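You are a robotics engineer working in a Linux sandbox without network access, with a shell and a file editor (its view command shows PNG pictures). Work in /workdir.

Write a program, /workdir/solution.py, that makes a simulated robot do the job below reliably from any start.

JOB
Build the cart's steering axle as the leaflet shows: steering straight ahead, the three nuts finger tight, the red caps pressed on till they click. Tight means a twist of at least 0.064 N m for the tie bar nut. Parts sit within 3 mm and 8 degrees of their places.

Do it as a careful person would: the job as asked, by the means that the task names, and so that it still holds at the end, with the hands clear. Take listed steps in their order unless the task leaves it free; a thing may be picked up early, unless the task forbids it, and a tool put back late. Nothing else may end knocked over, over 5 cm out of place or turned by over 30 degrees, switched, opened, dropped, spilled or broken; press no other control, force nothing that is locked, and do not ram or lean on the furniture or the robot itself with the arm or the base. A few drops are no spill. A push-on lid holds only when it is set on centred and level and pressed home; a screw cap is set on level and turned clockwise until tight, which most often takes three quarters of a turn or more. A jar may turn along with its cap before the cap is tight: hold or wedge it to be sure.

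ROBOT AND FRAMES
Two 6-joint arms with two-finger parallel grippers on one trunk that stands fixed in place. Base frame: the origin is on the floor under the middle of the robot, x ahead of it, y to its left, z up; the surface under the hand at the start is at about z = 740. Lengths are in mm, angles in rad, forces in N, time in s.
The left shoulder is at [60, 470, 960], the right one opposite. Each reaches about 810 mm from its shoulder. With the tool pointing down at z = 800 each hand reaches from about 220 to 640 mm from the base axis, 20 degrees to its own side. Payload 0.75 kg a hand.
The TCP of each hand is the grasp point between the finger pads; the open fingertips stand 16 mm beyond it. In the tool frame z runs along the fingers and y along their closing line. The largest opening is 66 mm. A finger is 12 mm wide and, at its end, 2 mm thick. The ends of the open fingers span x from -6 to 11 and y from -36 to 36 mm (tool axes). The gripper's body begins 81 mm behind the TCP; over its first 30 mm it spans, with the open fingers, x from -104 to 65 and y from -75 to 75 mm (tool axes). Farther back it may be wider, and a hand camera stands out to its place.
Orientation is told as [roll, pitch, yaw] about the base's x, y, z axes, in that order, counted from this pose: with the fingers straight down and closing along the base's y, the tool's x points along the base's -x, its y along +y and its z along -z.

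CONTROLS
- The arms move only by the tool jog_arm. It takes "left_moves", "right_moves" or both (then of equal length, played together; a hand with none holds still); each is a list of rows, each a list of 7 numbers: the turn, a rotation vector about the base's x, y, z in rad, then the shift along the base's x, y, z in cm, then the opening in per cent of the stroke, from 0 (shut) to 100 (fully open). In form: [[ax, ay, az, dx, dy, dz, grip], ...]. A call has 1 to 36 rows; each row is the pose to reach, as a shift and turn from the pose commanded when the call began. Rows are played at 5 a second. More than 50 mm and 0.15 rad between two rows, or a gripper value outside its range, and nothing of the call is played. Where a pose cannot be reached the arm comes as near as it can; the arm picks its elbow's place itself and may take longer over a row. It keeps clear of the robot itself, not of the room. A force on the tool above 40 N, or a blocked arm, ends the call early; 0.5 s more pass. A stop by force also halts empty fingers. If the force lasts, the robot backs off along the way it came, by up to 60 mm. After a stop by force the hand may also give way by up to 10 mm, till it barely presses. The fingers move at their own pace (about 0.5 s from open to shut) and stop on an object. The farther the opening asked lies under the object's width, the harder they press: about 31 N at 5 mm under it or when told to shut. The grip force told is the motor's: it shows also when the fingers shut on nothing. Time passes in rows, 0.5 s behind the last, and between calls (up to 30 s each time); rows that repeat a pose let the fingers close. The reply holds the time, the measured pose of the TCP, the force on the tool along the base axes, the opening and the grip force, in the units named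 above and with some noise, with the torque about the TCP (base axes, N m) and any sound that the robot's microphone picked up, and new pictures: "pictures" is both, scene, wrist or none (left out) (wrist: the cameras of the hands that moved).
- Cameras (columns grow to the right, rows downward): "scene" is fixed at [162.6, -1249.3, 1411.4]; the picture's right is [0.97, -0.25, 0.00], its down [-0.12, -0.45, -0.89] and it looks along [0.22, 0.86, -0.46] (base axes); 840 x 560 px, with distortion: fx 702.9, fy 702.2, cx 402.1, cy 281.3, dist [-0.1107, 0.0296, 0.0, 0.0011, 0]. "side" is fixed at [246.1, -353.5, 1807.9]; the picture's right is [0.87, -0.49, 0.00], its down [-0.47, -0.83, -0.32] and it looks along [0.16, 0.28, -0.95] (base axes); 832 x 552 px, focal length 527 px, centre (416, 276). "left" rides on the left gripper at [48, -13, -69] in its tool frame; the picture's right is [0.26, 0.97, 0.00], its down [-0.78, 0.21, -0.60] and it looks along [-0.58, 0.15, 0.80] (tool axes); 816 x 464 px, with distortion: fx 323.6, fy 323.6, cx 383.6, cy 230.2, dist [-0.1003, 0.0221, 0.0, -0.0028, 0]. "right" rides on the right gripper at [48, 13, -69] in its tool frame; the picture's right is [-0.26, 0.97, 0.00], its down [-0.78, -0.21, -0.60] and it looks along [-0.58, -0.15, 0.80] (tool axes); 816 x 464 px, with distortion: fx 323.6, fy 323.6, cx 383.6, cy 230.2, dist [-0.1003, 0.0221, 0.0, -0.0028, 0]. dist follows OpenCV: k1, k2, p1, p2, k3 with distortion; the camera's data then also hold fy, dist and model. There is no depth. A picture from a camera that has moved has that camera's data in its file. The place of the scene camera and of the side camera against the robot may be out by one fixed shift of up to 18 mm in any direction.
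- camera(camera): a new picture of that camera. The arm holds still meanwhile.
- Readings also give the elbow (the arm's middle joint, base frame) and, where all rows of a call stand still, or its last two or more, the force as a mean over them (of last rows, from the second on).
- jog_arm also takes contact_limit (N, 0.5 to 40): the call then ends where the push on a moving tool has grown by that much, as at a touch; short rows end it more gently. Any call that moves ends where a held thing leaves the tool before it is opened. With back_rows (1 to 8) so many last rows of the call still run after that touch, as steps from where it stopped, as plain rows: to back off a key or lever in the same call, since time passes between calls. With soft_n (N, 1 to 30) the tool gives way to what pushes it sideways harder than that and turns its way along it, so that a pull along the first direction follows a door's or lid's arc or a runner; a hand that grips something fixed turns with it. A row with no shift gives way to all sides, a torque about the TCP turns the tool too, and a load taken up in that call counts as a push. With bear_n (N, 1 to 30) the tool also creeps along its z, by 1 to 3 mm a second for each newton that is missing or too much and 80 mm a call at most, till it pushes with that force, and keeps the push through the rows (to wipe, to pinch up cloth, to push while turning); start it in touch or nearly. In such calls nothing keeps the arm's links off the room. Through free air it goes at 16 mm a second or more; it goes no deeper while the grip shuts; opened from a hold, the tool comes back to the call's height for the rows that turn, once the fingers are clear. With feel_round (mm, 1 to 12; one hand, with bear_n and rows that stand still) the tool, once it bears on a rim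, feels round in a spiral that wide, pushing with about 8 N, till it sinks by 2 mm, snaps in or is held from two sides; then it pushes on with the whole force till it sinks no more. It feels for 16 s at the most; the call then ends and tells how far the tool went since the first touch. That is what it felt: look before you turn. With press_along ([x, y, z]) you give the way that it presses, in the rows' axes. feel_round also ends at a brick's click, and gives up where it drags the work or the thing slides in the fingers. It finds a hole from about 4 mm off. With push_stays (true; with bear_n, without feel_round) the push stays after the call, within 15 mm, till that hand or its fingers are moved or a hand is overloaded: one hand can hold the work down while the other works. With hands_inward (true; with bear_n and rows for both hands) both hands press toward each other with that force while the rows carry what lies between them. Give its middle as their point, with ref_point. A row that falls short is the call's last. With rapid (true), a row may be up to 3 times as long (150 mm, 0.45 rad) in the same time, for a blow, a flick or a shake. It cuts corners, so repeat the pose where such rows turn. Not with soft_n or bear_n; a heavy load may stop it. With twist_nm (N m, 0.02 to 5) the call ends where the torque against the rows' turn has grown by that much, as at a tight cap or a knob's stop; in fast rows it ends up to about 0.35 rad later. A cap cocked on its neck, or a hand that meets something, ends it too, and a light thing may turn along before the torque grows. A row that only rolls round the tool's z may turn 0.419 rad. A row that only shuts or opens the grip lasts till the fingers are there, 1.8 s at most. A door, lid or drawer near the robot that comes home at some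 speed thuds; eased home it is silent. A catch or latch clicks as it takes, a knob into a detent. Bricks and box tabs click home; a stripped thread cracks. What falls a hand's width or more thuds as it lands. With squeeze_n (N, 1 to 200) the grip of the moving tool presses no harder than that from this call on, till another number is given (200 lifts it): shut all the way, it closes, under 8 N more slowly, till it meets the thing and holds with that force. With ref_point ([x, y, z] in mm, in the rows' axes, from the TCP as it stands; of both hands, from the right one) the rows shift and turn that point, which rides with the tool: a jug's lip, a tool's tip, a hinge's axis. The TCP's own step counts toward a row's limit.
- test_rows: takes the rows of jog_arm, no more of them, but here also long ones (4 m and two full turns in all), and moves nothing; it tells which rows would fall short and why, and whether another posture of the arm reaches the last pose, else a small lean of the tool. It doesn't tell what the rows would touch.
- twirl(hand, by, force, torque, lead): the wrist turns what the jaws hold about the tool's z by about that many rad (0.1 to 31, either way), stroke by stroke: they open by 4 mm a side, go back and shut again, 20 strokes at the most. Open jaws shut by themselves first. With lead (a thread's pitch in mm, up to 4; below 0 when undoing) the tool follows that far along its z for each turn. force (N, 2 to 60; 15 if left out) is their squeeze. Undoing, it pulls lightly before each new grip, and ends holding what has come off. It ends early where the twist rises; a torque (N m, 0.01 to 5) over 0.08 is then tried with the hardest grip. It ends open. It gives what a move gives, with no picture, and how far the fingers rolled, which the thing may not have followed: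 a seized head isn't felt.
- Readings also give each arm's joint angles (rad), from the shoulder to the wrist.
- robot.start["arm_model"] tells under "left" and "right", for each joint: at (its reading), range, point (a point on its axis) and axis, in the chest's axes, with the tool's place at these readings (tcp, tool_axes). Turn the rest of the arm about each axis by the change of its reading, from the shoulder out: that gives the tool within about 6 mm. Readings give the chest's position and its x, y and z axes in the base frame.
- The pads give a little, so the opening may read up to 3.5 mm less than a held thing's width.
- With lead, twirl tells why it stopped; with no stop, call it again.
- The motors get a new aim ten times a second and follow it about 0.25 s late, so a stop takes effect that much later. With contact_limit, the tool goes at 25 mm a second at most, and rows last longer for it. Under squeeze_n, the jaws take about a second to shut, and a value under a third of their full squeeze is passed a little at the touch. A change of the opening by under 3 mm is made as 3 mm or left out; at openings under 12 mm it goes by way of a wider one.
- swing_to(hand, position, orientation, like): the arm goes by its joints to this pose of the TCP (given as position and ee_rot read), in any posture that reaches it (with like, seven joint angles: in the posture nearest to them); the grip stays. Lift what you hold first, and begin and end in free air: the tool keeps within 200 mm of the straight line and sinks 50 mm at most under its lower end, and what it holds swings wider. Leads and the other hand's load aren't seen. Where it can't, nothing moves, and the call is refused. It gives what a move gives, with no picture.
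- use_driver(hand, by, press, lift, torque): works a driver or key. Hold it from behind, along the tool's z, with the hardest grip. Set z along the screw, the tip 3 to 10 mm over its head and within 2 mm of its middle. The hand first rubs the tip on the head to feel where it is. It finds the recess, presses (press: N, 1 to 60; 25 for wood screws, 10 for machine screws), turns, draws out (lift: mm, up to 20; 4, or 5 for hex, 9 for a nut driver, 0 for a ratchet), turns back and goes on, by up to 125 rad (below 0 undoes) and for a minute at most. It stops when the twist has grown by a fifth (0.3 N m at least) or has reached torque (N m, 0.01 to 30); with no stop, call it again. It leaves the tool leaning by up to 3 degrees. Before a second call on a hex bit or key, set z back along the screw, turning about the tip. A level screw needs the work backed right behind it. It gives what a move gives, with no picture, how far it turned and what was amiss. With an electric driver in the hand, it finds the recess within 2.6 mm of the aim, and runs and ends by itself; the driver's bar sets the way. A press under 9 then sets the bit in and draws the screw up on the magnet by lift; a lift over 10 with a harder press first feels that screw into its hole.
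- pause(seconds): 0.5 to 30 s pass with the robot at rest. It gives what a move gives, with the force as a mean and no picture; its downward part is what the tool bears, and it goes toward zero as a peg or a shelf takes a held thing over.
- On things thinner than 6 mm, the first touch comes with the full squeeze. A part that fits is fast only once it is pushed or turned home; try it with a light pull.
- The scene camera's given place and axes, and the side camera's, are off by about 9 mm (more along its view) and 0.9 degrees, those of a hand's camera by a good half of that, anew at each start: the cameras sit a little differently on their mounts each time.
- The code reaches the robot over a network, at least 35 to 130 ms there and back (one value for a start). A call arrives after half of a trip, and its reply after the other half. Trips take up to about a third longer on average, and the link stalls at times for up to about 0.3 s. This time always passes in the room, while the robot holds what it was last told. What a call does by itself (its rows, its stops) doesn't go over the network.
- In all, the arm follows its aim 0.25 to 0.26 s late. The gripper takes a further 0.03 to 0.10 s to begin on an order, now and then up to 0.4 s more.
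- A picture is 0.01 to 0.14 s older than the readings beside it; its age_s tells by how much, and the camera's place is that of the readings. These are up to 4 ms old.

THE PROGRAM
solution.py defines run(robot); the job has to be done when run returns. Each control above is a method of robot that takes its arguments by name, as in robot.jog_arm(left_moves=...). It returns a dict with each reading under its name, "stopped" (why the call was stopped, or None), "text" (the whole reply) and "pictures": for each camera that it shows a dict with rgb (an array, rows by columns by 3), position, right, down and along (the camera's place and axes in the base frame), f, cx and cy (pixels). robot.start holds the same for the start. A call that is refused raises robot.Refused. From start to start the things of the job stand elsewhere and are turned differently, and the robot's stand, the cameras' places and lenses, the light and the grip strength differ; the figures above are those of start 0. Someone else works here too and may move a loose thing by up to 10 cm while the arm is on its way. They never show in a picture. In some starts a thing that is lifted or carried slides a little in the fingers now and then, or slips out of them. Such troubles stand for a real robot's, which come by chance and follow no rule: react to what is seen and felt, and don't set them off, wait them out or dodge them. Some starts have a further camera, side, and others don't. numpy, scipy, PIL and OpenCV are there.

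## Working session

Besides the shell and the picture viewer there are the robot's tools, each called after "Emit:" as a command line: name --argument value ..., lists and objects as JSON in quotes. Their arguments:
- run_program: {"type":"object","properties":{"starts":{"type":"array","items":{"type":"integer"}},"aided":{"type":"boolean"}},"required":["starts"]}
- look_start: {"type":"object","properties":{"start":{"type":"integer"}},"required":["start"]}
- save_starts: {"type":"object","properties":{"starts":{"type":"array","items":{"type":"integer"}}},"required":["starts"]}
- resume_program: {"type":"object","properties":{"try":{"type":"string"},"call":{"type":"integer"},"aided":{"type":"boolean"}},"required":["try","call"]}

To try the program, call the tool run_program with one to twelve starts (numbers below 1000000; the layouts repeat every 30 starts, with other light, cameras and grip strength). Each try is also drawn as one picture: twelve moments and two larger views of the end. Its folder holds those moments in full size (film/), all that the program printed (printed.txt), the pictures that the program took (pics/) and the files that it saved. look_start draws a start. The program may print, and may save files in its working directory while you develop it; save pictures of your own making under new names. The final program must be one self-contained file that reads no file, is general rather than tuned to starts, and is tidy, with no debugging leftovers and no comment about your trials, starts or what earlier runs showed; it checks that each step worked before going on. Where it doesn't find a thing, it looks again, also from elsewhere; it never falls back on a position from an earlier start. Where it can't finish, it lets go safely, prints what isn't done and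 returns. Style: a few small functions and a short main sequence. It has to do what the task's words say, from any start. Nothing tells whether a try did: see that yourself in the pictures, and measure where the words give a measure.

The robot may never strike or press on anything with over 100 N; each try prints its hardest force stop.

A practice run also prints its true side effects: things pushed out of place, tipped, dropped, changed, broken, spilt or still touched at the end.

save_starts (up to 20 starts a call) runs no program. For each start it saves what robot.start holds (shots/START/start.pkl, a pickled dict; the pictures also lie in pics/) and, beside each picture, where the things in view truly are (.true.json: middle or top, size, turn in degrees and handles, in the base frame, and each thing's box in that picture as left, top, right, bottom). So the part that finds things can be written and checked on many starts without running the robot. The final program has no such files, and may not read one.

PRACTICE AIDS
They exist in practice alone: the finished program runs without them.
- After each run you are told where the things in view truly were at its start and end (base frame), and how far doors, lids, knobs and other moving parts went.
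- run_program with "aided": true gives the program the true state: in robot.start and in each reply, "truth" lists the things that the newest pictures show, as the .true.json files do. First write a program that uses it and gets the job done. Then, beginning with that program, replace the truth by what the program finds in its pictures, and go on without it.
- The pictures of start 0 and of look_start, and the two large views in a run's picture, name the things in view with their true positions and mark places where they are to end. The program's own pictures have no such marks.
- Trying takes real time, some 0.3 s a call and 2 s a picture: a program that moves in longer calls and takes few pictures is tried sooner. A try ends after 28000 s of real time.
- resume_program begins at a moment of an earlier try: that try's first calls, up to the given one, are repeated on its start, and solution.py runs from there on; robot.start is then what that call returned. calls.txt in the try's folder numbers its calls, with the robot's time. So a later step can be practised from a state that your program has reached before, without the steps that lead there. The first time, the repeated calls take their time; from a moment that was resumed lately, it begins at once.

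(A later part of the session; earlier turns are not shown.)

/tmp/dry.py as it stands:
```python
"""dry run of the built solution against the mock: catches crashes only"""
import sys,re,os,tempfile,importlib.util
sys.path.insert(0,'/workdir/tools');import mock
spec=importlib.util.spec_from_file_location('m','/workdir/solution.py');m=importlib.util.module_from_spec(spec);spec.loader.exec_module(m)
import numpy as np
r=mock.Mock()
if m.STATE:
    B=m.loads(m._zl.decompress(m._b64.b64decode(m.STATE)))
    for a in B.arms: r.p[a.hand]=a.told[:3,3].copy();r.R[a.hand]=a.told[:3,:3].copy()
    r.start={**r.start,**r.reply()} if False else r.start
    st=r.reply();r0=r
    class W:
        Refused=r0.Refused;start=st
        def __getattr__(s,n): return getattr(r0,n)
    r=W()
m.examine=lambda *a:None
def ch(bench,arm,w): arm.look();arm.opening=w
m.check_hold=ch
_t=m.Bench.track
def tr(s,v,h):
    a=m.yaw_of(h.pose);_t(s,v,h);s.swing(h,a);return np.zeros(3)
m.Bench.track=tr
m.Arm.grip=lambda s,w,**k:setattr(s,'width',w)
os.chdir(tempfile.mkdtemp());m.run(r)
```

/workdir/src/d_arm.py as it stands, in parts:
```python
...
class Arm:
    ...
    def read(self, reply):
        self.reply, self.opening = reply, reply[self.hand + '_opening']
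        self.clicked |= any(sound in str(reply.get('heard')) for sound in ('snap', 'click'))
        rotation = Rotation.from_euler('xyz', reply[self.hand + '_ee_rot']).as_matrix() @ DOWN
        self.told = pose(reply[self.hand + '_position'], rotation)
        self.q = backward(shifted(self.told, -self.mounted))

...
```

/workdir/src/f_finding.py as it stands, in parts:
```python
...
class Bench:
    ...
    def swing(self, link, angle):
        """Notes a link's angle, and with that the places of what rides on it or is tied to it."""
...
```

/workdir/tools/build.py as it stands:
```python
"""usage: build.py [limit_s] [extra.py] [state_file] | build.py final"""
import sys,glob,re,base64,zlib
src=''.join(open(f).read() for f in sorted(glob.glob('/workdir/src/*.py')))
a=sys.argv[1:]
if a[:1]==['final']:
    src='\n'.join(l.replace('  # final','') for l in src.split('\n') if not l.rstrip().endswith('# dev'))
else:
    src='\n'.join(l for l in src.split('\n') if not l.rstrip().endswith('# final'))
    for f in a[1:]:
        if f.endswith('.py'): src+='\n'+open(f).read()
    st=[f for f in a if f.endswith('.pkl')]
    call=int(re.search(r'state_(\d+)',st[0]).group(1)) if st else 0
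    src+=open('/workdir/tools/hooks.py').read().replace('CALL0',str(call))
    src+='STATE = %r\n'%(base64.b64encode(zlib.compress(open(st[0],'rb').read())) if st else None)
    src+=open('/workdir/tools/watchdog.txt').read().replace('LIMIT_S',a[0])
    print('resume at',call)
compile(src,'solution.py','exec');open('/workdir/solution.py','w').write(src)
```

```bash
cd /workdir; cat tools/dry.py; cat tools/hooks.py; cat tools/rk.py; wc -l src/*
```

```text
"""Dry run of the built solution against a mock with joint play and sag (no contact, no real pictures): catches crashes only."""
import sys,re,os,tempfile,importlib.util
sys.path.insert(0,'/workdir/tools');import mock
spec=importlib.util.spec_from_file_location('m','/workdir/solution.py');m=importlib.util.module_from_spec(spec);spec.loader.exec_module(m)
import numpy as np
B=m.loads(m._zl.decompress(m._b64.b64decode(m.STATE)));A={a.hand:a for a in B.arms}
class M(mock.Mock):
    def __init__(s):
        super().__init__();s.s0=s.start;s.c={h:a.command.copy() for h,a in A.items()};s.q={h:a.q.copy() for h,a in A.items()};s.sync()
    def sync(s):
        for h,a in A.items(): T=m.forward(s.q[h]);s.p[h]=T[:3,3]+a.mounted;s.R[h]=T[:3,:3]
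    def jog_arm(s,left_moves=None,right_moves=None,pictures=None,**k):
        hs=[]
        for h,rows in(('left',left_moves),('right',right_moves)):
            if rows is None: continue
            a=np.array([[0]*7]+rows,float);assert 1<=len(rows)<=36;assert np.linalg.norm(np.diff(a[:,3:6],axis=0),axis=1).max()<=5.0001
            T=m.forward(s.c[h])
            for r in a[1:]:
                s.c[h]=m.backward(m.pose(T[:3,3]+r[3:6]*10,m.turn(r[:3])@T[:3,:3]));s.q[h]=np.clip(s.q[h],s.c[h]+m.SAG-m.FRICTION,s.c[h]+m.SAG+m.FRICTION)
            s.g[h]=max(a[-1,6]*.66,13);hs.append(h)
        s.sync();return {**s.reply(hs if pictures else ()),**({'heard':'snap'} if 'bear_n' in k else {}),**({'stopped':'twist'} if 'twist_nm' in k and len(left_moves or right_moves)>20 else {})}
    def swing_to(s,hand,position,orientation,like):
        h=hand;s.c[h]=m.backward(m.pose(np.array(position)-A[h].mounted,m.Rotation.from_euler('xyz',orientation).as_matrix()@m.DOWN));s.q[h]=np.clip(s.q[h],s.c[h]+m.SAG-m.FRICTION,s.c[h]+m.SAG+m.FRICTION);s.sync();return s.reply()
r0=M()
class W:
    Refused=r0.Refused;start=r0.reply()
    def __getattr__(s,n): return getattr(r0,n)
m.examine=lambda *a:None
def ch(bench,arm,w): arm.look();arm.opening=w;return 1
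m.check_hold=ch;m.Arm.holds=lambda s,w:True
_t=m.Bench.track
def tr(s,v,h,*x):
    a=m.yaw_of(h.pose);_t(s,v,h);s.swing(h,a);return np.zeros(3)
m.Bench.track=tr
_c=m.seat_score
m.seat_score=lambda *a:(_c(*a),1)[1]
_b=m.bites
m.bites=lambda a:(_b(a),True)[1]
os.chdir(tempfile.mkdtemp());m.run(W())

# ================= development hooks =================
import pickle as _pk, io as _io, base64 as _b64, zlib as _zl, time as _tm, traceback as _tb
np.set_printoptions(precision=2, suppress=True, linewidth=200)
LOG = dict(views=[], calls=[], events=[])
CALLS = [CALL0]
class Counted:
    def __init__(s, r): s._r = r; s.start = r.start; s.Refused = r.Refused
    def __getattr__(s, n):
        f = getattr(s._r, n)
        def g(**k):
            o = f(**k); CALLS[0] += 1
            LOG['calls'].append((CALLS[0], n, k, {a: b for a, b in o.items() if a not in ('pictures',)}))
            if o.get('stopped') or any('out of reach' in a for a in o): say('CALL', n, o.get('stopped'), [a for a in o if 'out of reach' in a])
            for a in o:
                if not a.startswith(('left_', 'right_', 'left j', 'right j', 'chest', 'time_s', 'stopped', 'text', 'pictures', 'stops so far', 'truth', 'right joints allow', 'left joints allow')): say('KEY', a, o[a])
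            return o
        return g
def say(*a): print(f'[{CALLS[0]} {LOG["calls"][-1][3]["time_s"] if LOG["calls"] else 0:.0f}s]', *a, flush=True)
_look0 = Arm.look
def _look(s):
    v = _look0(s); v.call, v.hand = CALLS[0], s.hand; LOG['views'].append(dumps(v)); return v
Arm.look = _look
KINDS = {k.name: k for k in list(globals().values()) if isinstance(k, Kind)}
def _new(name): return object.__new__(globals()[name])
class _P(_pk.Pickler):
    def __init__(s, f, light): super().__init__(f); s.light = light
    def persistent_id(s, o):
        if o is _new: return ('new',)
        if isinstance(o, Kind): return ('kind', o.name)
        if isinstance(o, Counted): return ('robot',)
        if isinstance(o, View): return ('view', {k: v for k, v in o.__dict__.items() if k not in ('rgb', 'smooth', 'linear', 'fingers')})
    def reducer_override(s, o):
        for c, drop in ((Arm, ('robot', 'reply')), (Part, ()), (Seat, ()), (Bench, ('views',))):
            if isinstance(o, c): return _new, (c.__name__,), {k: v for k, v in o.__dict__.items() if k not in drop}
        return NotImplemented
Part.seat = None
Part.fast = False
def nut_truth(arm): return [(t['name'][-6:], t['centre'], t['yaw'], t['tilt']) for t in arm.reply.get('truth', []) if 'nut' in t['name'] and t['centre'][2] > 790]
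Arm.lead = -SAG
Arm.clicked = False
Arm.shunned = ()
Arm.aims = []
Bench.avoided = []
Bench.misfits = 0
def dumps(o):
    f = _io.BytesIO(); _P(f, True).dump(o); return f.getvalue()
def loads(b, robot=None, folder=None):
    class U(_pk.Unpickler):
        def persistent_load(s, p):
            if p[0] == 'kind': return KINDS[p[1]]
            if p[0] == 'robot': return robot
            if p[0] == 'new': return _new
            o = object.__new__(dict(view=View, arm=Arm, part=Part, bench=Bench)[p[0]]); o.__dict__.update(p[1])
            if p[0] == 'arm':
                o.robot, o.load = robot, None
                if robot: o.read(robot.start)
            if p[0] == 'bench':
                o.views = []; o.beam = Part(BEAM, np.eye(4)); o.lost = np.zeros(3)
                for a, i in zip(o.arms, o.load): a.load = None if i is None else o.parts[i]
            if p[0] == 'view':
                o.signals = {}; o.fingers = [(FINGERS[side], o.tool @ pose(Y * side * o.opening / 2)) for side in FINGERS]
                o.__class__ = LazyView; o.folder = folder
            return o
    o = U(_io.BytesIO(b)).load()
    if isinstance(o, Bench):
        o.views = []
        for a in o.arms:
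            a.robot = robot
            if robot: a.read(robot.start)
    return o
class LazyView(View):
    def __getattr__(s, n):
        if n not in ('rgb', 'smooth'): raise AttributeError(n)
        s.rgb = cv2.imread(picfile(s.folder, s.call, s.hand))[..., ::-1].copy(); s.smooth = cv2.GaussianBlur(s.rgb, (0, 0), 0.9)
        return s.__dict__[n]
def mark(bench, name):
    say('MARK', name); open(f'state_{CALLS[0]:04d}.pkl', 'wb').write(dumps(bench))
def event(*a): LOG['events'].append(dumps((CALLS[0], *a)))
def resumed(robot):
    b = loads(_zl.decompress(_b64.b64decode(STATE)), robot)
    if 'fixup' in globals(): fixup(b)
    return b
_inner_run = run
def run(robot):
    try: _inner_run(Counted(robot))
    except BaseException: _tb.print_exc()
    finally: open('log.pkl', 'wb').write(dumps(LOG))
Bench.misfits = property(lambda s: 0, lambda s, v: None)
def fixup(b):
    b.rank = 1
    for a in b.arms:
        a.lead = -SAG; a.anchor()
   177 src/a_geometry.py
   188 src/b_models.py
   145 src/c_view.py
   214 src/d_arm.py
    49 src/e_calibration.py
   425 src/f_finding.py
    89 src/g_moving.py
   221 src/h_planning.py
   416 src/i_actions.py
   175 src/j_fastening.py
   129 src/k_main.py
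  2228 total
```

```bash
cd /workdir; python3 - <<'E'
s=open('tools/dry.py').read()
s=s.replace("s.swing(h,a);return np.zeros(3)","s.swing(h,a);s.misfits=0;return np.zeros(3)")
s=s.replace("_b=m.bites","_p=m.passes_bar\nm.passes_bar=lambda *a:(_p(*a),True)[1]\n_b=m.bites")
open('tools/dry.py','w').write(s)
E
grep -n "misfits" src/*.py; cp -r src bak/src_028; python3 tools/build.py 2400 tools/rk.py v/s0/state_0034.pkl; timeout 560 python3 tools/dry.py > /tmp/dry.txt 2>&1; tail -5 /tmp/dry.txt; grep -c . /tmp/dry.txt; grep MARK /tmp/dry.txt
```

```text
src/f_finding.py:277:        self.parts, self.avoided, self.misfits = [Part(LEAFLET, pose((205, -80, 0)))], [], 0
src/f_finding.py:369:        self.misfits = self.misfits + 1 if share < 0.2 else 0
src/f_finding.py:370:        if self.misfits > 7:
resume at 34
[891 0s] track right knuckle 0.03 [ 0.07 -0.02  0.01] 7.3
[891 0s] steer -1.1 [0.7, -0.2, -0.4] 13
Stopped, as the steering does not stay where it is set. Not done: steering straight ahead.
[896 0s] MARK end
real s 132 cpu s 179
550
[36 0s] MARK thrust collar
[49 0s] MARK thrust collar
[68 0s] MARK thrust collar
[86 0s] MARK thrust collar
[103 0s] MARK yoke
[121 0s] MARK right knuckle
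[137 0s] MARK left knuckle
[154 0s] MARK red cap
[167 0s] MARK red cap
[187 0s] MARK red cap
[218 0s] MARK red cap
[240 0s] MARK spacer
[253 0s] MARK spacer
[283 0s] MARK spacer
[297 0s] MARK spacer
[328 0s] MARK spacer
[342 0s] MARK spacer
[358 0s] MARK set_steering
[397 0s] MARK tie bar
[424 0s] MARK washer
[440 0s] MARK washer
[471 0s] MARK washer
[484 0s] MARK washer
[501 0s] MARK nut
[515 0s] MARK nut
[534 0s] MARK tighten
[602 0s] MARK nut
[619 0s] MARK tighten
[670 0s] MARK nut
[687 0s] MARK tighten
[738 0s] MARK set_steering
[775 0s] MARK drawbar pin
[792 0s] MARK set_steering
[896 0s] MARK end
```

```bash
cd /workdir; cat src/k_main.py src/j_fastening.py
```

```text
# ---------------------------------------------------------------- the leaflet's steps

def insist(bench, step, *arguments):
    """Repeats a step till it goes through without trouble, each time in other ways than those that failed."""
    for attempt in range(12):
        for arm in bench.arms:
            arm.aims, arm.shunned = [], arm.shunned + arm.aims if attempt else []
        try:
            return step(bench, *arguments)
        except Trouble as trouble:
            reason = str(trouble)
            print(f'Trying again, as {reason}.')
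    raise Stuck(reason)


def survey(bench):
    for arm in bench.arms:
        insist(bench, calibrate, arm)
    bench.find_leaflet()
    for kind in bench.missing():
        take_stock(bench, kind, bench.views, [])
    event('survey', bench.views)  # dev
    bench.views = []
    for kind in bench.missing():
        insist(bench, seek, kind)


def fit_collars(bench):
    for y in PINS:
        insist(bench, fit, COLLAR, Seat(bench.beam, (0, y, BEAM_TOP), 50))


def clear_way(bench):
    """Moves aside the drawbar pin, which the links could knock over, and small parts that no swing of them would uncover."""
    recover(bench)
    if DRAWBAR_PIN in bench.missing():
        seek(bench, DRAWBAR_PIN)
    for part in bench.loose(CAP) + bench.loose(SPACER) + bench.loose(NUT) + bench.loose(DRAWBAR_PIN):
        if part.kind is DRAWBAR_PIN or min(norm(part.middle[:2] - (0, y)) for y in PINS) < 55:
            move_aside(bench, part)


def fit_links(bench):
    insist(bench, clear_way)
    for kind, y in ((YOKE, PINS[1]), (RIGHT_KNUCKLE, PINS[0]), (LEFT_KNUCKLE, PINS[2])):
        insist(bench, fit, kind, Seat(bench.beam, (0, y, BEAM_TOP + 8), 42))


def fit_caps(bench):
    for y in PINS:
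        insist(bench, fit_cap, Seat(bench.beam, (0, y, BEAM_TOP + 40), 10))


def fit_spacers(bench):
    for link in links(bench):
        insist(bench, fit_on_stud, SPACER, Seat(link, (LEVER, 0, PLATE), STUD_TOP - PLATE))


def tie_links(bench, seat):
    """Sets the links parallel and fits the tie bar. If it lies amiss on the axle, it first goes back to its rests."""
    recover(bench, seat)
    if not bench.occupant(TIE_BAR, seat):
        for bar in bench.loose(TIE_BAR):
            if bar.middle[2] > BEAM_TOP:
                for link in links(bench):
                    observe(bench, link)
                pick_up(bench, bar, approach(bench, bar, seat))
                recover(bench)
        set_steering(bench, handy_angle(bench, seat.host), 0.012)
    bar = fit(bench, TIE_BAR, seat, slide_bar_on)
    if not all(passes_bar(bench, link) for link in links(bench)):
        bar.seat = None
        raise Trouble('the tie bar is not on all three studs')


def fit_tie_bar(bench):
    insist(bench, tie_links, Seat(bench.of(YOKE)[0], (LEVER, 0, 14), STUD_TOP - 14))


def fit_washers(bench):
    for link in links(bench):
        insist(bench, fit_on_stud, WASHER, Seat(link, (LEVER, 0, 18), STUD_TOP - 18, 4))


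def fit_nuts(bench):
    for link in links(bench)[::-1]:
        insist(bench, fit_nut, Seat(link, (LEVER, 0, NUT_START), STUD_TOP - NUT_START))


def fit_drawbar_pin(bench):
    insist(bench, set_steering, 0, 0.05)
    insist(bench, fit, DRAWBAR_PIN, Seat(bench.of(YOKE)[0], (-78, 0, PLATE - 30), 30))


def set_straight(bench):
    insist(bench, set_steering, 0, 0.018)


STEPS = [(survey, 'finding the parts'), (fit_collars, 'the thrust collars'), (fit_links, 'the yoke and the knuckles'),
         (fit_caps, 'the red caps'), (fit_spacers, 'the spacers'), (fit_tie_bar, 'the tie bar'), (fit_washers, 'the washers'),
         (fit_nuts, 'the nuts'), (fit_drawbar_pin, 'the drawbar pin'), (set_straight, 'steering straight ahead')]


def withdraw(bench):
    """Lays down what the hands hold and takes them clear."""
    with contextlib.suppress(Trouble, Stuck):
        recover(bench)
    for arm in bench.arms:
        with contextlib.suppress(Trouble):
            park(bench, arm)


def run(robot):
    bench = Bench([Arm(robot, 'right'), Arm(robot, 'left')]) if not STATE else resumed(robot)  # dev
    bench = Bench([Arm(robot, 'right'), Arm(robot, 'left')])  # final
    for rank, (step, _) in enumerate(STEPS):
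        if rank < getattr(bench, 'rank', 0): continue  # dev
        bench.rank = rank  # dev
        try:
            step(bench)
        except (Stuck, robot.Refused) as reason:
            print(f'Stopped, as {reason}. Not done: {", ".join(words for _, words in STEPS[rank:])}.')
            break
    else:
        print('The steering axle is built.')
    withdraw(bench)
    mark(bench, 'end')  # dev


# ---------------------------------------------------------------- caps, nuts and steering

PITCH, SIXTH, ROLL, TWIST = 1.25, np.pi / 3, 2.62, 0.13
NUT_START, NUT_HOME, NUT_ROOM = 27.3, 20.0, 30.0
NUT_POINT = np.array([2.5, 0, PAD[2]])


def press_home(bench, cap):
    """Presses a cap with the shut fingertips, ever harder, till it clicks."""
    plan = plan_touch(bench, carry(cap.pose, Z * CAP.height))
    arm, tool = plan.arm, plan.tool
    tips = FINGERTIPS @ tool[:3, :3].T
    touching = pose(carry(cap.pose, Z * CAP.height) - np.average(tips, 0, np.exp(-2 * tips[:, 2])), tool[:3, :3])
    for forces in ((14, 22, 29), (20, 29, 30)):
        arm.width = 0
        travel(bench, arm, shifted(touching, Z * 20), picture=True)
        seen = shifted(touching, bench.track(arm.look(), bench.beam))
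        arm.slide(shifted(seen, Z * 5))
        arm.trim(shifted(seen, Z * 4), tolerance=1.5)
        for force in forces:
            off = gap(seen, arm.tool())
            if not arm.clicked and norm(off[:2]) < 9 and off[2] > -4:
                arm.bear(force)
                say('bear', force, gap(seen, arm.tool()) * [1, 1, 1, 57, 57, 57], arm.reply[arm.hand + '_force'], arm.clicked)  # dev
        arm.rise(50, touch=True)
        arm.anchor()
        if arm.clicked:
            return
    check_seat(bench, arm, cap, cap.seat)
    raise Trouble('a red cap does not click')


def fit_cap(bench, seat):
    cap = fit(bench, CAP, seat)
    if not cap.fast and not any(arm.clicked for arm in bench.arms):
        press_home(bench, cap)
    cap.fast = True
    for arm in bench.arms:
        arm.clicked = False


def bites(arm):
    """Turns a nut that is held on its stud. Tells whether a light pull shows that the thread has taken."""
    if arm.q[5] > 0.6:
        arm.roll(-arm.q[5])
    arm.roll(ROLL - arm.q[5], -Z)
    low = arm.tool()
    for height in (10, 15):
        arm.slide(shifted(low, Z * height), touch=True)
        say('pull', height, gap(low, arm.tool())[:3], arm.reply[arm.hand + '_force'], arm.opening)  # dev
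        risen = arm.tool()[2, 3] - low[2, 3]
        if risen < height - 4 and arm.push < -4:
            return arm.slide(low, touch=True)
        if risen > 7.5:
            break
    return False


def start_nut(bench, plan, seat):
    arm, nut = plan.arm, plan.arm.load
    next(goal for goal, _ in offers(bench, plan, seat, 6) if bites(arm))
    let_go(arm, NUT_ROOM - PLAY, HOVER)
    check_seat(bench, arm, nut, seat)


def take_nut(bench, arm, nut, tool, higher):
    """Rolls the open hand back by whole flats of the nut, and shuts it on the nut, clear of the washer. Tells whether it has it."""
    start = arm.q[5] - (arm.q[5] + ROLL + 0.2) // SIXTH * SIXTH
    arm.roll(start - arm.q[5], pictures='wrist')
    link, height = nut.seat.host, max(nut.seat.place[2] + 2, NUT_HOME + 4.5) + higher
    shift = bench.track(arm.look(), link, 0.45)
    goal = pose(carry(link.pose, (LEVER, 0, height)) + shift, tool[:3, :3] @ turn(Z * (start - arm.joints(tool)[5])))
    arm.slide(goal @ pose(-NUT_POINT))
    arm.trim(goal, pose(NUT_POINT), 1.5, 6)
    arm.grip(0)
    say('nut taken', gap(goal, arm.tool() @ pose(NUT_POINT)) * [1, 1, 1, 57, 57, 57], 'opening', arm.opening, 'height', round(nut.seat.place[2] - NUT_HOME, 1))  # dev
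    return on_nut(arm)


def on_nut(arm):
    return 11 < arm.opening < 15.5


def stroke(arm, nut, angle, proof):
    """Turns the held nut on, and draws its stud toward the steering angle meanwhile. Tells whether the twist stopped it."""
    start, height, link = arm.q[5], nut.seat.place[2], nut.seat.host
    by, step = (1.8, 0.08) if proof else (ROLL - start, 0.4 if height > NUT_HOME + 1.6 else 0.16)
    draw = link.pose[:3, 1] * np.clip(LEVER * (angle - yaw_of(link.pose)), -4, 4) * (not proof)
    orbit = arm.tool()[:3, :3] @ (turn(Z * by) @ NUT_POINT - NUT_POINT)
    free = arm.roll(by, draw - orbit - Z * by * PITCH / (2 * np.pi), step, twist_nm=TWIST)
    nut.seat.place = (LEVER, 0, max(height - (arm.q[5] - start) * PITCH / (2 * np.pi), NUT_HOME))
    say('stroke', proof, round(arm.q[5] - start, 2), free, arm.opening, arm.reply[arm.hand + '_force'], arm.reply[arm.hand + '_torque'], nut_truth(arm))  # dev
    return not free and on_nut(arm)


def tighten(bench, nut, angle):
    """Runs a nut down by strokes of the wrist, till the twist stops a stroke and then a slow one with a new grip."""
    plan = plan_touch(bench, carry(nut.seat.host.pose, (LEVER, 0, NUT_HOME)))
    arm, tool = plan.arm, plan.tool
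    arm.width, stopped, higher, misses = NUT_ROOM, False, 0.0, 0
    say('tighten', arm.hand, 'lean', round(np.degrees(angle_between(tool[:3, 2], -Z))), 'bend', arm.joints(tool)[2].round(2))  # dev
    travel(bench, arm, shifted(tool, Z * 25))
    for _ in range(22):
        if take_nut(bench, arm, nut, tool, higher):
            proof, misses = stopped, 0
            stopped = stroke(arm, nut, angle, proof)
            nut.fast = bool(proof and stopped and nut.seat.place[2] < NUT_HOME + 2.5)
        else:
            higher, misses = np.clip(higher + (1.5 if arm.opening > 13 else -1.5), -3, 4.5), misses + 1
        arm.grip(NUT_ROOM)
        arm.rise(HOVER if nut.fast else 12, picture=nut.fast)
        if nut.fast:
            bench.track(arm.look(), nut.seat.host, 0.3)
            return
        if misses > 3:
            look_at(bench, arm, nut.middle, 150, floor=20)
            check_seat(bench, arm, nut, nut.seat)
            raise Trouble('the fingers do not find the nut')
    raise Trouble('the nut does not get tight')


def fit_nut(bench, seat):
    nut = fit_on_stud(bench, NUT, seat, start_nut)
    if not nut.fast:
        mark(bench, 'tighten')  # dev
        tighten(bench, nut, handy_angle(bench, seat.host))


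def fit_on_stud(bench, kind, seat, method=slide_on):
    """Swings a link to where its stud is handy, and fits a part on that."""
    recover(bench, seat)
    angle, link = handy_angle(bench, seat.host), bench.of(YOKE)[0] if bench.tied else seat.host
    if abs(angle - yaw_of(seat.host.pose)) > 0.15 and not bench.occupant(kind, seat):
        stands_at(bench, link, angle, 0.1)
    return fit(bench, kind, seat, method)


def steer(bench, plan, link, angle, tolerance):
    """Swings a link to an angle by its handle, watching it, as the arm may give way before the link does."""
    arm, aim, way = feasible(plan, link).arm, yaw_of(link.pose), np.sign(angle - yaw_of(link.pose))
    take_hold(bench, link, plan)
    own, arm.load = inverse(arm.held), None
    for _ in range(30):
        left = way * (angle - yaw_of(link.pose))
        if left < tolerance / 2 or not arm.holds(plan.width) or abs(aim - yaw_of(link.pose)) > 0.5:
            break
        step = way * np.clip(left - 0.03 * (left > 0.1), 0.015, 0.3)
        aim += step
        bench.swing(link, yaw_of(link.pose) + step)
        arm.follow([arm.joints(pose(link.pose[:3, 3] + turn(Z * aim) @ own[:3, 3], link.pose[:3, :3] @ own[:3, :3]))], picture=True, touch=True)
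        bench.track(arm.look(), link, 0.3)
        say('steer', round(np.degrees(aim), 1), arm.reply[arm.hand + '_force'], arm.opening)  # dev
    let_go(arm, plan.width + 5, HOVER)


def stands_at(bench, link, angle, tolerance):
    """Looks whether a link stands at an angle, and steers it there if it does not."""
    observe(bench, link)
    stands = abs(yaw_of(link.pose) - angle) < tolerance
    for _ in range(0 if stands else 3):
        steer(bench, *plan_swing(bench, link, angle), tolerance)
        if abs(yaw_of(link.pose) - angle) < 0.2:
            break
    return stands


def set_steering(bench, angle, tolerance):
    """Sets the steering to an angle, till all three links are seen to stand so."""
    mark(bench, 'set_steering')  # dev
    for slack in np.linspace(1, 1.8, 6):
        if all([stands_at(bench, bench.of(kind)[0], angle, tolerance * slack) for kind in (YOKE, RIGHT_KNUCKLE, LEFT_KNUCKLE)]):
            return
    raise Stuck('the steering does not stay where it is set')
```

```bash
cd /workdir; python3 tools/build.py 6000; wc -l solution.py; grep -n "^STATE" solution.py | cut -c1-80; df -h /workdir | tail -1; du -sh runs
```

```text
resume at 0
2331 solution.py
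2316:STATE = None
/dev/vda        252G  7.6G   74G  10% /
5.0G	runs
```

Emit:
run_program --starts '[30,36,38,40,42,44,47,49,55,57,58,33]' --aided true

```text
start 30: the program ran to its end; ended at 2286 s after 1032 calls; force stops 0; side effects: none; picture: runs/028_start30/film.png
truly, at the start (base frame, mm): left steering knuckle middle [553.0, 240.0, 768.0], turned 54.0 degrees; right steering knuckle middle [601.0, -301.0, 768.0], turned 23.0 degrees; steering yoke middle [551.0, -456.0, 768.0], turned 80.0 degrees; steering tie bar middle [581.0, -50.0, 768.0], turned -90.0 degrees; thrust collar middle [397.0, 170.0, 756.0], turned 20.0 degrees; link spacer middle [361.0, 127.0, 757.0], turned -2.0 degrees; tie bar washer middle [385.0, -282.0, 762.0], turned -90.0 degrees; thrust collar middle [304.0, 253.0, 756.0], turned 137.0 degrees; link spacer middle [392.0, 262.0, 757.0], turned 93.0 degrees; tie bar washer middle [385.0, -334.0, 762.0], turned -90.0 degrees; thrust collar middle [315.0, 322.0, 756.0], turned -114.0 degrees; link spacer middle [433.0, 384.0, 748.0], turned 178.0 degrees; tie bar washer middle [385.0, -386.0, 762.0], turned -90.0 degrees; drawbar pin middle [286.0, -177.0, 762.0], turned -132.0 degrees; tie bar nut middle [410.0, -542.0, 744.0], turned 70.0 degrees; kingpin cap middle [527.0, 36.0, 759.0], turned -104.0 degrees
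truly, at the end (base frame, mm): left steering knuckle middle [467.0, 117.0, 800.0], turned -90.0 degrees; right steering knuckle middle [467.0, -218.0, 800.0], turned -90.0 degrees; steering yoke middle [427.0, -50.0, 801.0], turned -89.0 degrees; steering tie bar middle [509.0, -50.0, 801.0], turned -90.0 degrees; thrust collar middle [428.0, 90.0, 781.0], turned 63.0 degrees; link spacer middle [509.0, -49.0, 794.0], turned -4.0 degrees; tie bar washer middle [509.0, -190.0, 804.0], turned -97.0 degrees; thrust collar middle [429.0, -190.0, 781.0], turned 158.0 degrees; link spacer middle [509.0, -190.0, 794.0], turned 6.0 degrees; tie bar washer middle [509.0, -50.0, 804.0], turned -85.0 degrees; thrust collar middle [429.0, -50.0, 781.0], turned 36.0 degrees; link spacer middle [508.0, 89.0, 794.0], turned 27.0 degrees; tie bar washer middle [509.0, 90.0, 804.0], turned -10.0 degrees; drawbar pin middle [351.0, -51.0, 784.0], turned -126.0 degrees; tie bar nut middle [509.0, -190.0, 809.0], turned 178.0 degrees; kingpin cap middle [429.0, 90.0, 825.0], turned 12.0 degrees
0.95 -0.22] -0.0
[976 2168s] track right knuckle 0.53 [ 0.36 -0.94 -0.11] -1.0
[978 2174s] track left knuckle 0.58 [ 0.13 -0.35  0.12] -1.7
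[978 2174s] MARK drawbar pin
[981 2185s] examine drawbar pin 0.98 [-141.92 -127.03   10.1 ] moved [-0.29 -0.05  0.25] tilt 0
[981 2185s] plan right 0.3 True [-77.99   1.33   6.7 ] tilt 0
[984 2189s] at grasp [ 0.63 -0.36 -0.36  0.23  0.21  0.11]
[985 2191s] gripped [ 1.49  0.41 -0.33  0.4  -0.15 -0.39] 18.6 of 20.0
[986 2193s] in hand 0.74 18.6 [-0.45  0.26 -0.79] [-0.21  0.56  0.03]
[988 2196s] in hand 0.87 18.6 [-0.16  0.19 -0.05] [-0.19 -0.03  0.  ]
[988 2196s] track yoke 0.64 [0.45 0.04 0.22] -0.5
[989 2198s] lined up [0. 0.] [-0.74 -0.05 32.37  0.25 -0.01  0.12]
[990 2199s] threading [-0.43 -1.66 20.21 -0.34  0.15  0.21] rise 30 [-1.1, -1.9, 0.0]
[991 2200s] down 0 [-0.18 -1.35  4.5  -0.35  0.13  0.06] [0.8, 0.7, 1.2]
[992 2201s] down 0 [ 0.56  0.54  1.09 -0.04 -0.14 -0.09] [-1.9, -0.6, 7.4]
[995 2206s] track yoke 0.58 [ 0.26 -0.35  0.15] -1.6
[995 2206s] seat drawbar pin 0.94 0.92 [ 0.43 -0.55  3.16]
[995 2206s] MARK set_steering
[996 2208s] track yoke 0.62 [ 0.33  0.11 -0.48] -1.5
[1000 2215s] at grasp [ 0.52 -1.36 -0.73 -0.15  0.47  0.04]
[1001 2216s] gripped [ 0.91 -1.05 -0.83 -0.05  0.35  0.16] 21.7 of 22.0
[1002 2217s] track right knuckle 0.41 [-0.31 -0.11 -0.22] -0.7
[1002 2217s] steer 0.5 [-5.0, -3.6, 1.8] 21.7
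[1003 2219s] track right knuckle 0.42 [-0.21 -0.11 -0.22] -0.3
[1003 2219s] steer 1.8 [-6.4, -3.2, 2.6] 21.7
[1004 2220s] track right knuckle 0.43 [-0.21 -0.06 -0.21] -0.0
[1004 2220s] steer 2.6 [-6.9, -4.6, 2.7] 21.7
[1005 2222s] track right knuckle 0.43 [-0.31 -0.05 -0.27] 0.4
[1005 2222s] steer 3.5 [-8.2, -5.7, 3.0] 21.7
[1009 2228s] track right knuckle 0.5 [ 0.52  0.01 -0.6 ] 0.4
[1011 2235s] track left knuckle 0.52 [ 0.44 -0.15  0.26] -0.4
[1013 2242s] track yoke 0.54 [ 0.63 -0.98 -0.51] 0.9
[1014 2245s] track right knuckle 0.46 [-0.09 -1.06 -0.5 ] 1.4
[1018 2252s] at grasp [ 0.9  -1.33 -0.51  0.15 -0.02 -0.19]
[1019 2253s] gripped [ 0.89 -1.43 -1.    0.15 -0.02 -0.3 ] 21.7 of 22.0
[1020 2254s] track right knuckle 0.37 [-0.33 -0.27 -0.22] -0.4
[1020 2254s] steer 0.0 [-3.8, -2.2, 3.9] 21.7
[1025 2265s] track left knuckle 0.54 [ 0.54 -0.43  0.2 ] -0.1
[1027 2272s] track yoke 0.57 [ 0.6  -0.77 -0.5 ] 0.9
[1028 2274s] track right knuckle 0.47 [ 0.21 -0.65 -0.46] 0.5
[1030 2281s] track left knuckle 0.56 [ 0.14 -0.18  0.06] -0.6
The steering axle is built.
[1032 2286s] MARK end
real s 3924 cpu s 325

start 36: the program ran to its end; ended at 1552 s after 627 calls; force stops 0; side effects: none; picture: runs/028_start36/film.png
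truly, at the start (base frame, mm): left steering knuckle middle [529.0, 215.0, 768.0], turned 117.0 degrees; right steering knuckle middle [613.0, -417.0, 768.0], turned -97.0 degrees; steering yoke middle [421.0, -521.0, 756.0], turned 110.0 degrees; steering tie bar middle [581.0, -50.0, 768.0], turned -90.0 degrees; thrust collar middle [618.0, 169.0, 752.0], turned 95.0 degrees; link spacer middle [601.0, 76.0, 757.0], turned -153.0 degrees; tie bar washer middle [385.0, -282.0, 762.0], turned -90.0 degrees; thrust collar middle [285.0, 272.0, 751.0], turned -64.0 degrees; link spacer middle [441.0, 264.0, 757.0], turned -15.0 degrees; tie bar washer middle [385.0, -334.0, 762.0], turned -90.0 degrees; thrust collar middle [321.0, 388.0, 744.0], turned 145.0 degrees; link spacer middle [322.0, 348.0, 757.0], turned 6.0 degrees; tie bar washer middle [385.0, -386.0, 762.0], turned -90.0 degrees; drawbar pin middle [284.0, -75.0, 762.0], turned -130.0 degrees; tie bar nut middle [497.0, -407.0, 756.0], turned -98.0 degrees; kingpin cap middle [339.0, -38.0, 759.0], turned -48.0 degrees
truly, at the end (base frame, mm): left steering knuckle middle [442.0, 135.0, 800.0], turned -52.0 degrees; right steering knuckle middle [468.0, -216.0, 800.0], turned -88.0 degrees; steering yoke middle [428.0, -49.0, 801.0], turned -149.0 degrees; steering tie bar middle [581.0, -50.0, 768.0], turned -90.0 degrees; thrust collar middle [429.0, 89.0, 781.0], turned -2.0 degrees; link spacer middle [601.0, 76.0, 757.0], turned -153.0 degrees; tie bar washer middle [385.0, -282.0, 762.0], turned -90.0 degrees; thrust collar middle [428.0, -51.0, 781.0], turned 87.0 degrees; link spacer middle [469.0, -119.0, 795.0], turned -67.0 degrees; tie bar washer middle [385.0, -334.0, 762.0],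 turned -90.0 degrees; thrust collar middle [428.0, -190.0, 781.0], turned 144.0 degrees; link spacer middle [509.0, -187.0, 794.0], turned -61.0 degrees; tie bar washer middle [385.0, -386.0, 762.0], turned -90.0 degrees; drawbar pin middle [284.0, -75.0, 762.0], turned -130.0 degrees; tie bar nut middle [497.0, -407.0, 756.0], turned -98.0 degrees; kingpin cap middle [429.0, 90.0, 825.0], turned -41.0 degrees
.18  0.19] tilt 0
Trying again, as no hand can take the spacer.
[517 1196s] MARK spacer
[519 1202s] identify spacer [180. 124.] [173. 126.   5.] 0.79 0
[521 1209s] identify spacer [180. 124.] [173. 126.   5.] 0.78 6
[523 1218s] identify spacer [180. 124.] [173. 126.   5.] 0.78 6
[526 1227s] identify spacer [174. 124.] [173. 126.   5.] 0.7 0
[528 1232s] identify spacer [174. 124.] [173. 127.   5.] 0.68 0
[530 1240s] identify spacer [174. 124.] [173. 126.   5.] 0.67 0
[532 1248s] identify spacer [180. 124.] [173. 126.   5.] 0.69 0
Trying again, as no spacer is to be found.
[551 1303s] MARK spacer
[554 1313s] identify spacer [180. 124.] [173. 126.   5.] 0.67 0
[556 1322s] examine spacer 0.83 [173.52 125.98   4.98] moved [ 0.26 -0.11  0.11] tilt 0
Trying again, as no hand can take the spacer.
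[556 1322s] MARK spacer
[558 1329s] identify spacer [186. 124.] [173. 126.   5.] 0.52 0
[561 1338s] identify spacer [180. 124.] [174. 126.   5.] 0.65 0
[563 1346s] identify spacer [180. 124.] [174. 126.   5.] 0.65 0
[565 1351s] identify spacer [174. 124.] [173. 126.   5.] 0.67 12
[569 1361s] identify spacer [180. 124.] [173. 126.   5.] 0.27 0
[571 1372s] identify spacer [180. 124.] [173. 126.   5.] 0.27 0
[573 1376s] identify spacer [180. 124.] [173. 126.   5.] 0.32 0
[584 1409s] identify spacer [ 84. -44.] [ 48. -46.   5.] 0.0 0
[586 1415s] identify spacer [ 84. -44.] [100. -83.   5.] -0.03 0
[588 1422s] identify spacer [ 84. -44.] [100. -83.   5.] -0.02 0
Trying again, as no spacer is to be found.
[588 1422s] MARK spacer
[591 1434s] identify spacer [192. 118.] [173. 126.   5.] 0.51 0
[593 1441s] examine spacer 0.59 [172.96 126.03   4.82] moved [ 0.25 -0.11 -0.1 ] tilt 0
Trying again, as no hand can take the spacer.
[593 1441s] MARK spacer
[595 1449s] identify spacer [180. 124.] [173. 126.   4.] 0.52 6
[597 1454s] identify spacer [180. 124.] [173. 126.   4.] 0.49 6
[599 1463s] identify spacer [180. 124.] [173. 126.   4.] 0.49 6
[601 1470s] identify spacer [186. 124.] [172. 126.   5.] 0.37 0
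[603 1476s] identify spacer [174. 130.] [172. 128.   5.] -0.15 0
[605 1483s] identify spacer [180. 124.] [172. 127.   6.] 0.59 16
[609 1495s] identify spacer [180. 124.] [173. 127.   5.] 0.57 0
[625 1547s] identify spacer [ 108. -146.] [  81. -123.    5.] -0.19 0
Trying again, as no spacer is to be found.
Stopped, as no spacer is to be found. Not done: the spacers, the tie bar, the washers, the nuts, the drawbar pin, steering straight ahead.
[627 1552s] MARK end
real s 1906 cpu s 220

start 38: the program ran to its end; ended at 2035 s after 970 calls; force stops 1, the hardest at 40 N; side effects: none; picture: runs/028_start38/film.png
truly, at the start (base frame, mm): left steering knuckle middle [469.0, 289.0, 768.0], turned 36.0 degrees; right steering knuckle middle [480.0, -333.0, 768.0], turned -179.0 degrees; steering yoke middle [444.0, -515.0, 763.0], turned -50.0 degrees; steering tie bar middle [581.0, -50.0, 768.0], turned -90.0 degrees; thrust collar middle [547.0, 20.0, 756.0], turned -80.0 degrees; link spacer middle [340.0, 165.0, 757.0], turned -111.0 degrees; tie bar washer middle [385.0, -282.0, 762.0], turned -90.0 degrees; thrust collar middle [387.0, 152.0, 756.0], turned 168.0 degrees; link spacer middle [259.0, 185.0, 748.0], turned 125.0 degrees; tie bar washer middle [385.0, -334.0, 762.0], turned -90.0 degrees; thrust collar middle [293.0, 384.0, 744.0], turned 140.0 degrees; link spacer middle [321.0, 396.0, 745.0], turned 140.0 degrees; tie bar washer middle [385.0, -386.0, 762.0], turned -90.0 degrees; drawbar pin middle [332.0, -196.0, 774.0], turned -139.0 degrees; tie bar nut middle [418.0, -384.0, 756.0], turned 40.0 degrees; kingpin cap middle [563.0, 137.0, 759.0], turned 99.0 degrees
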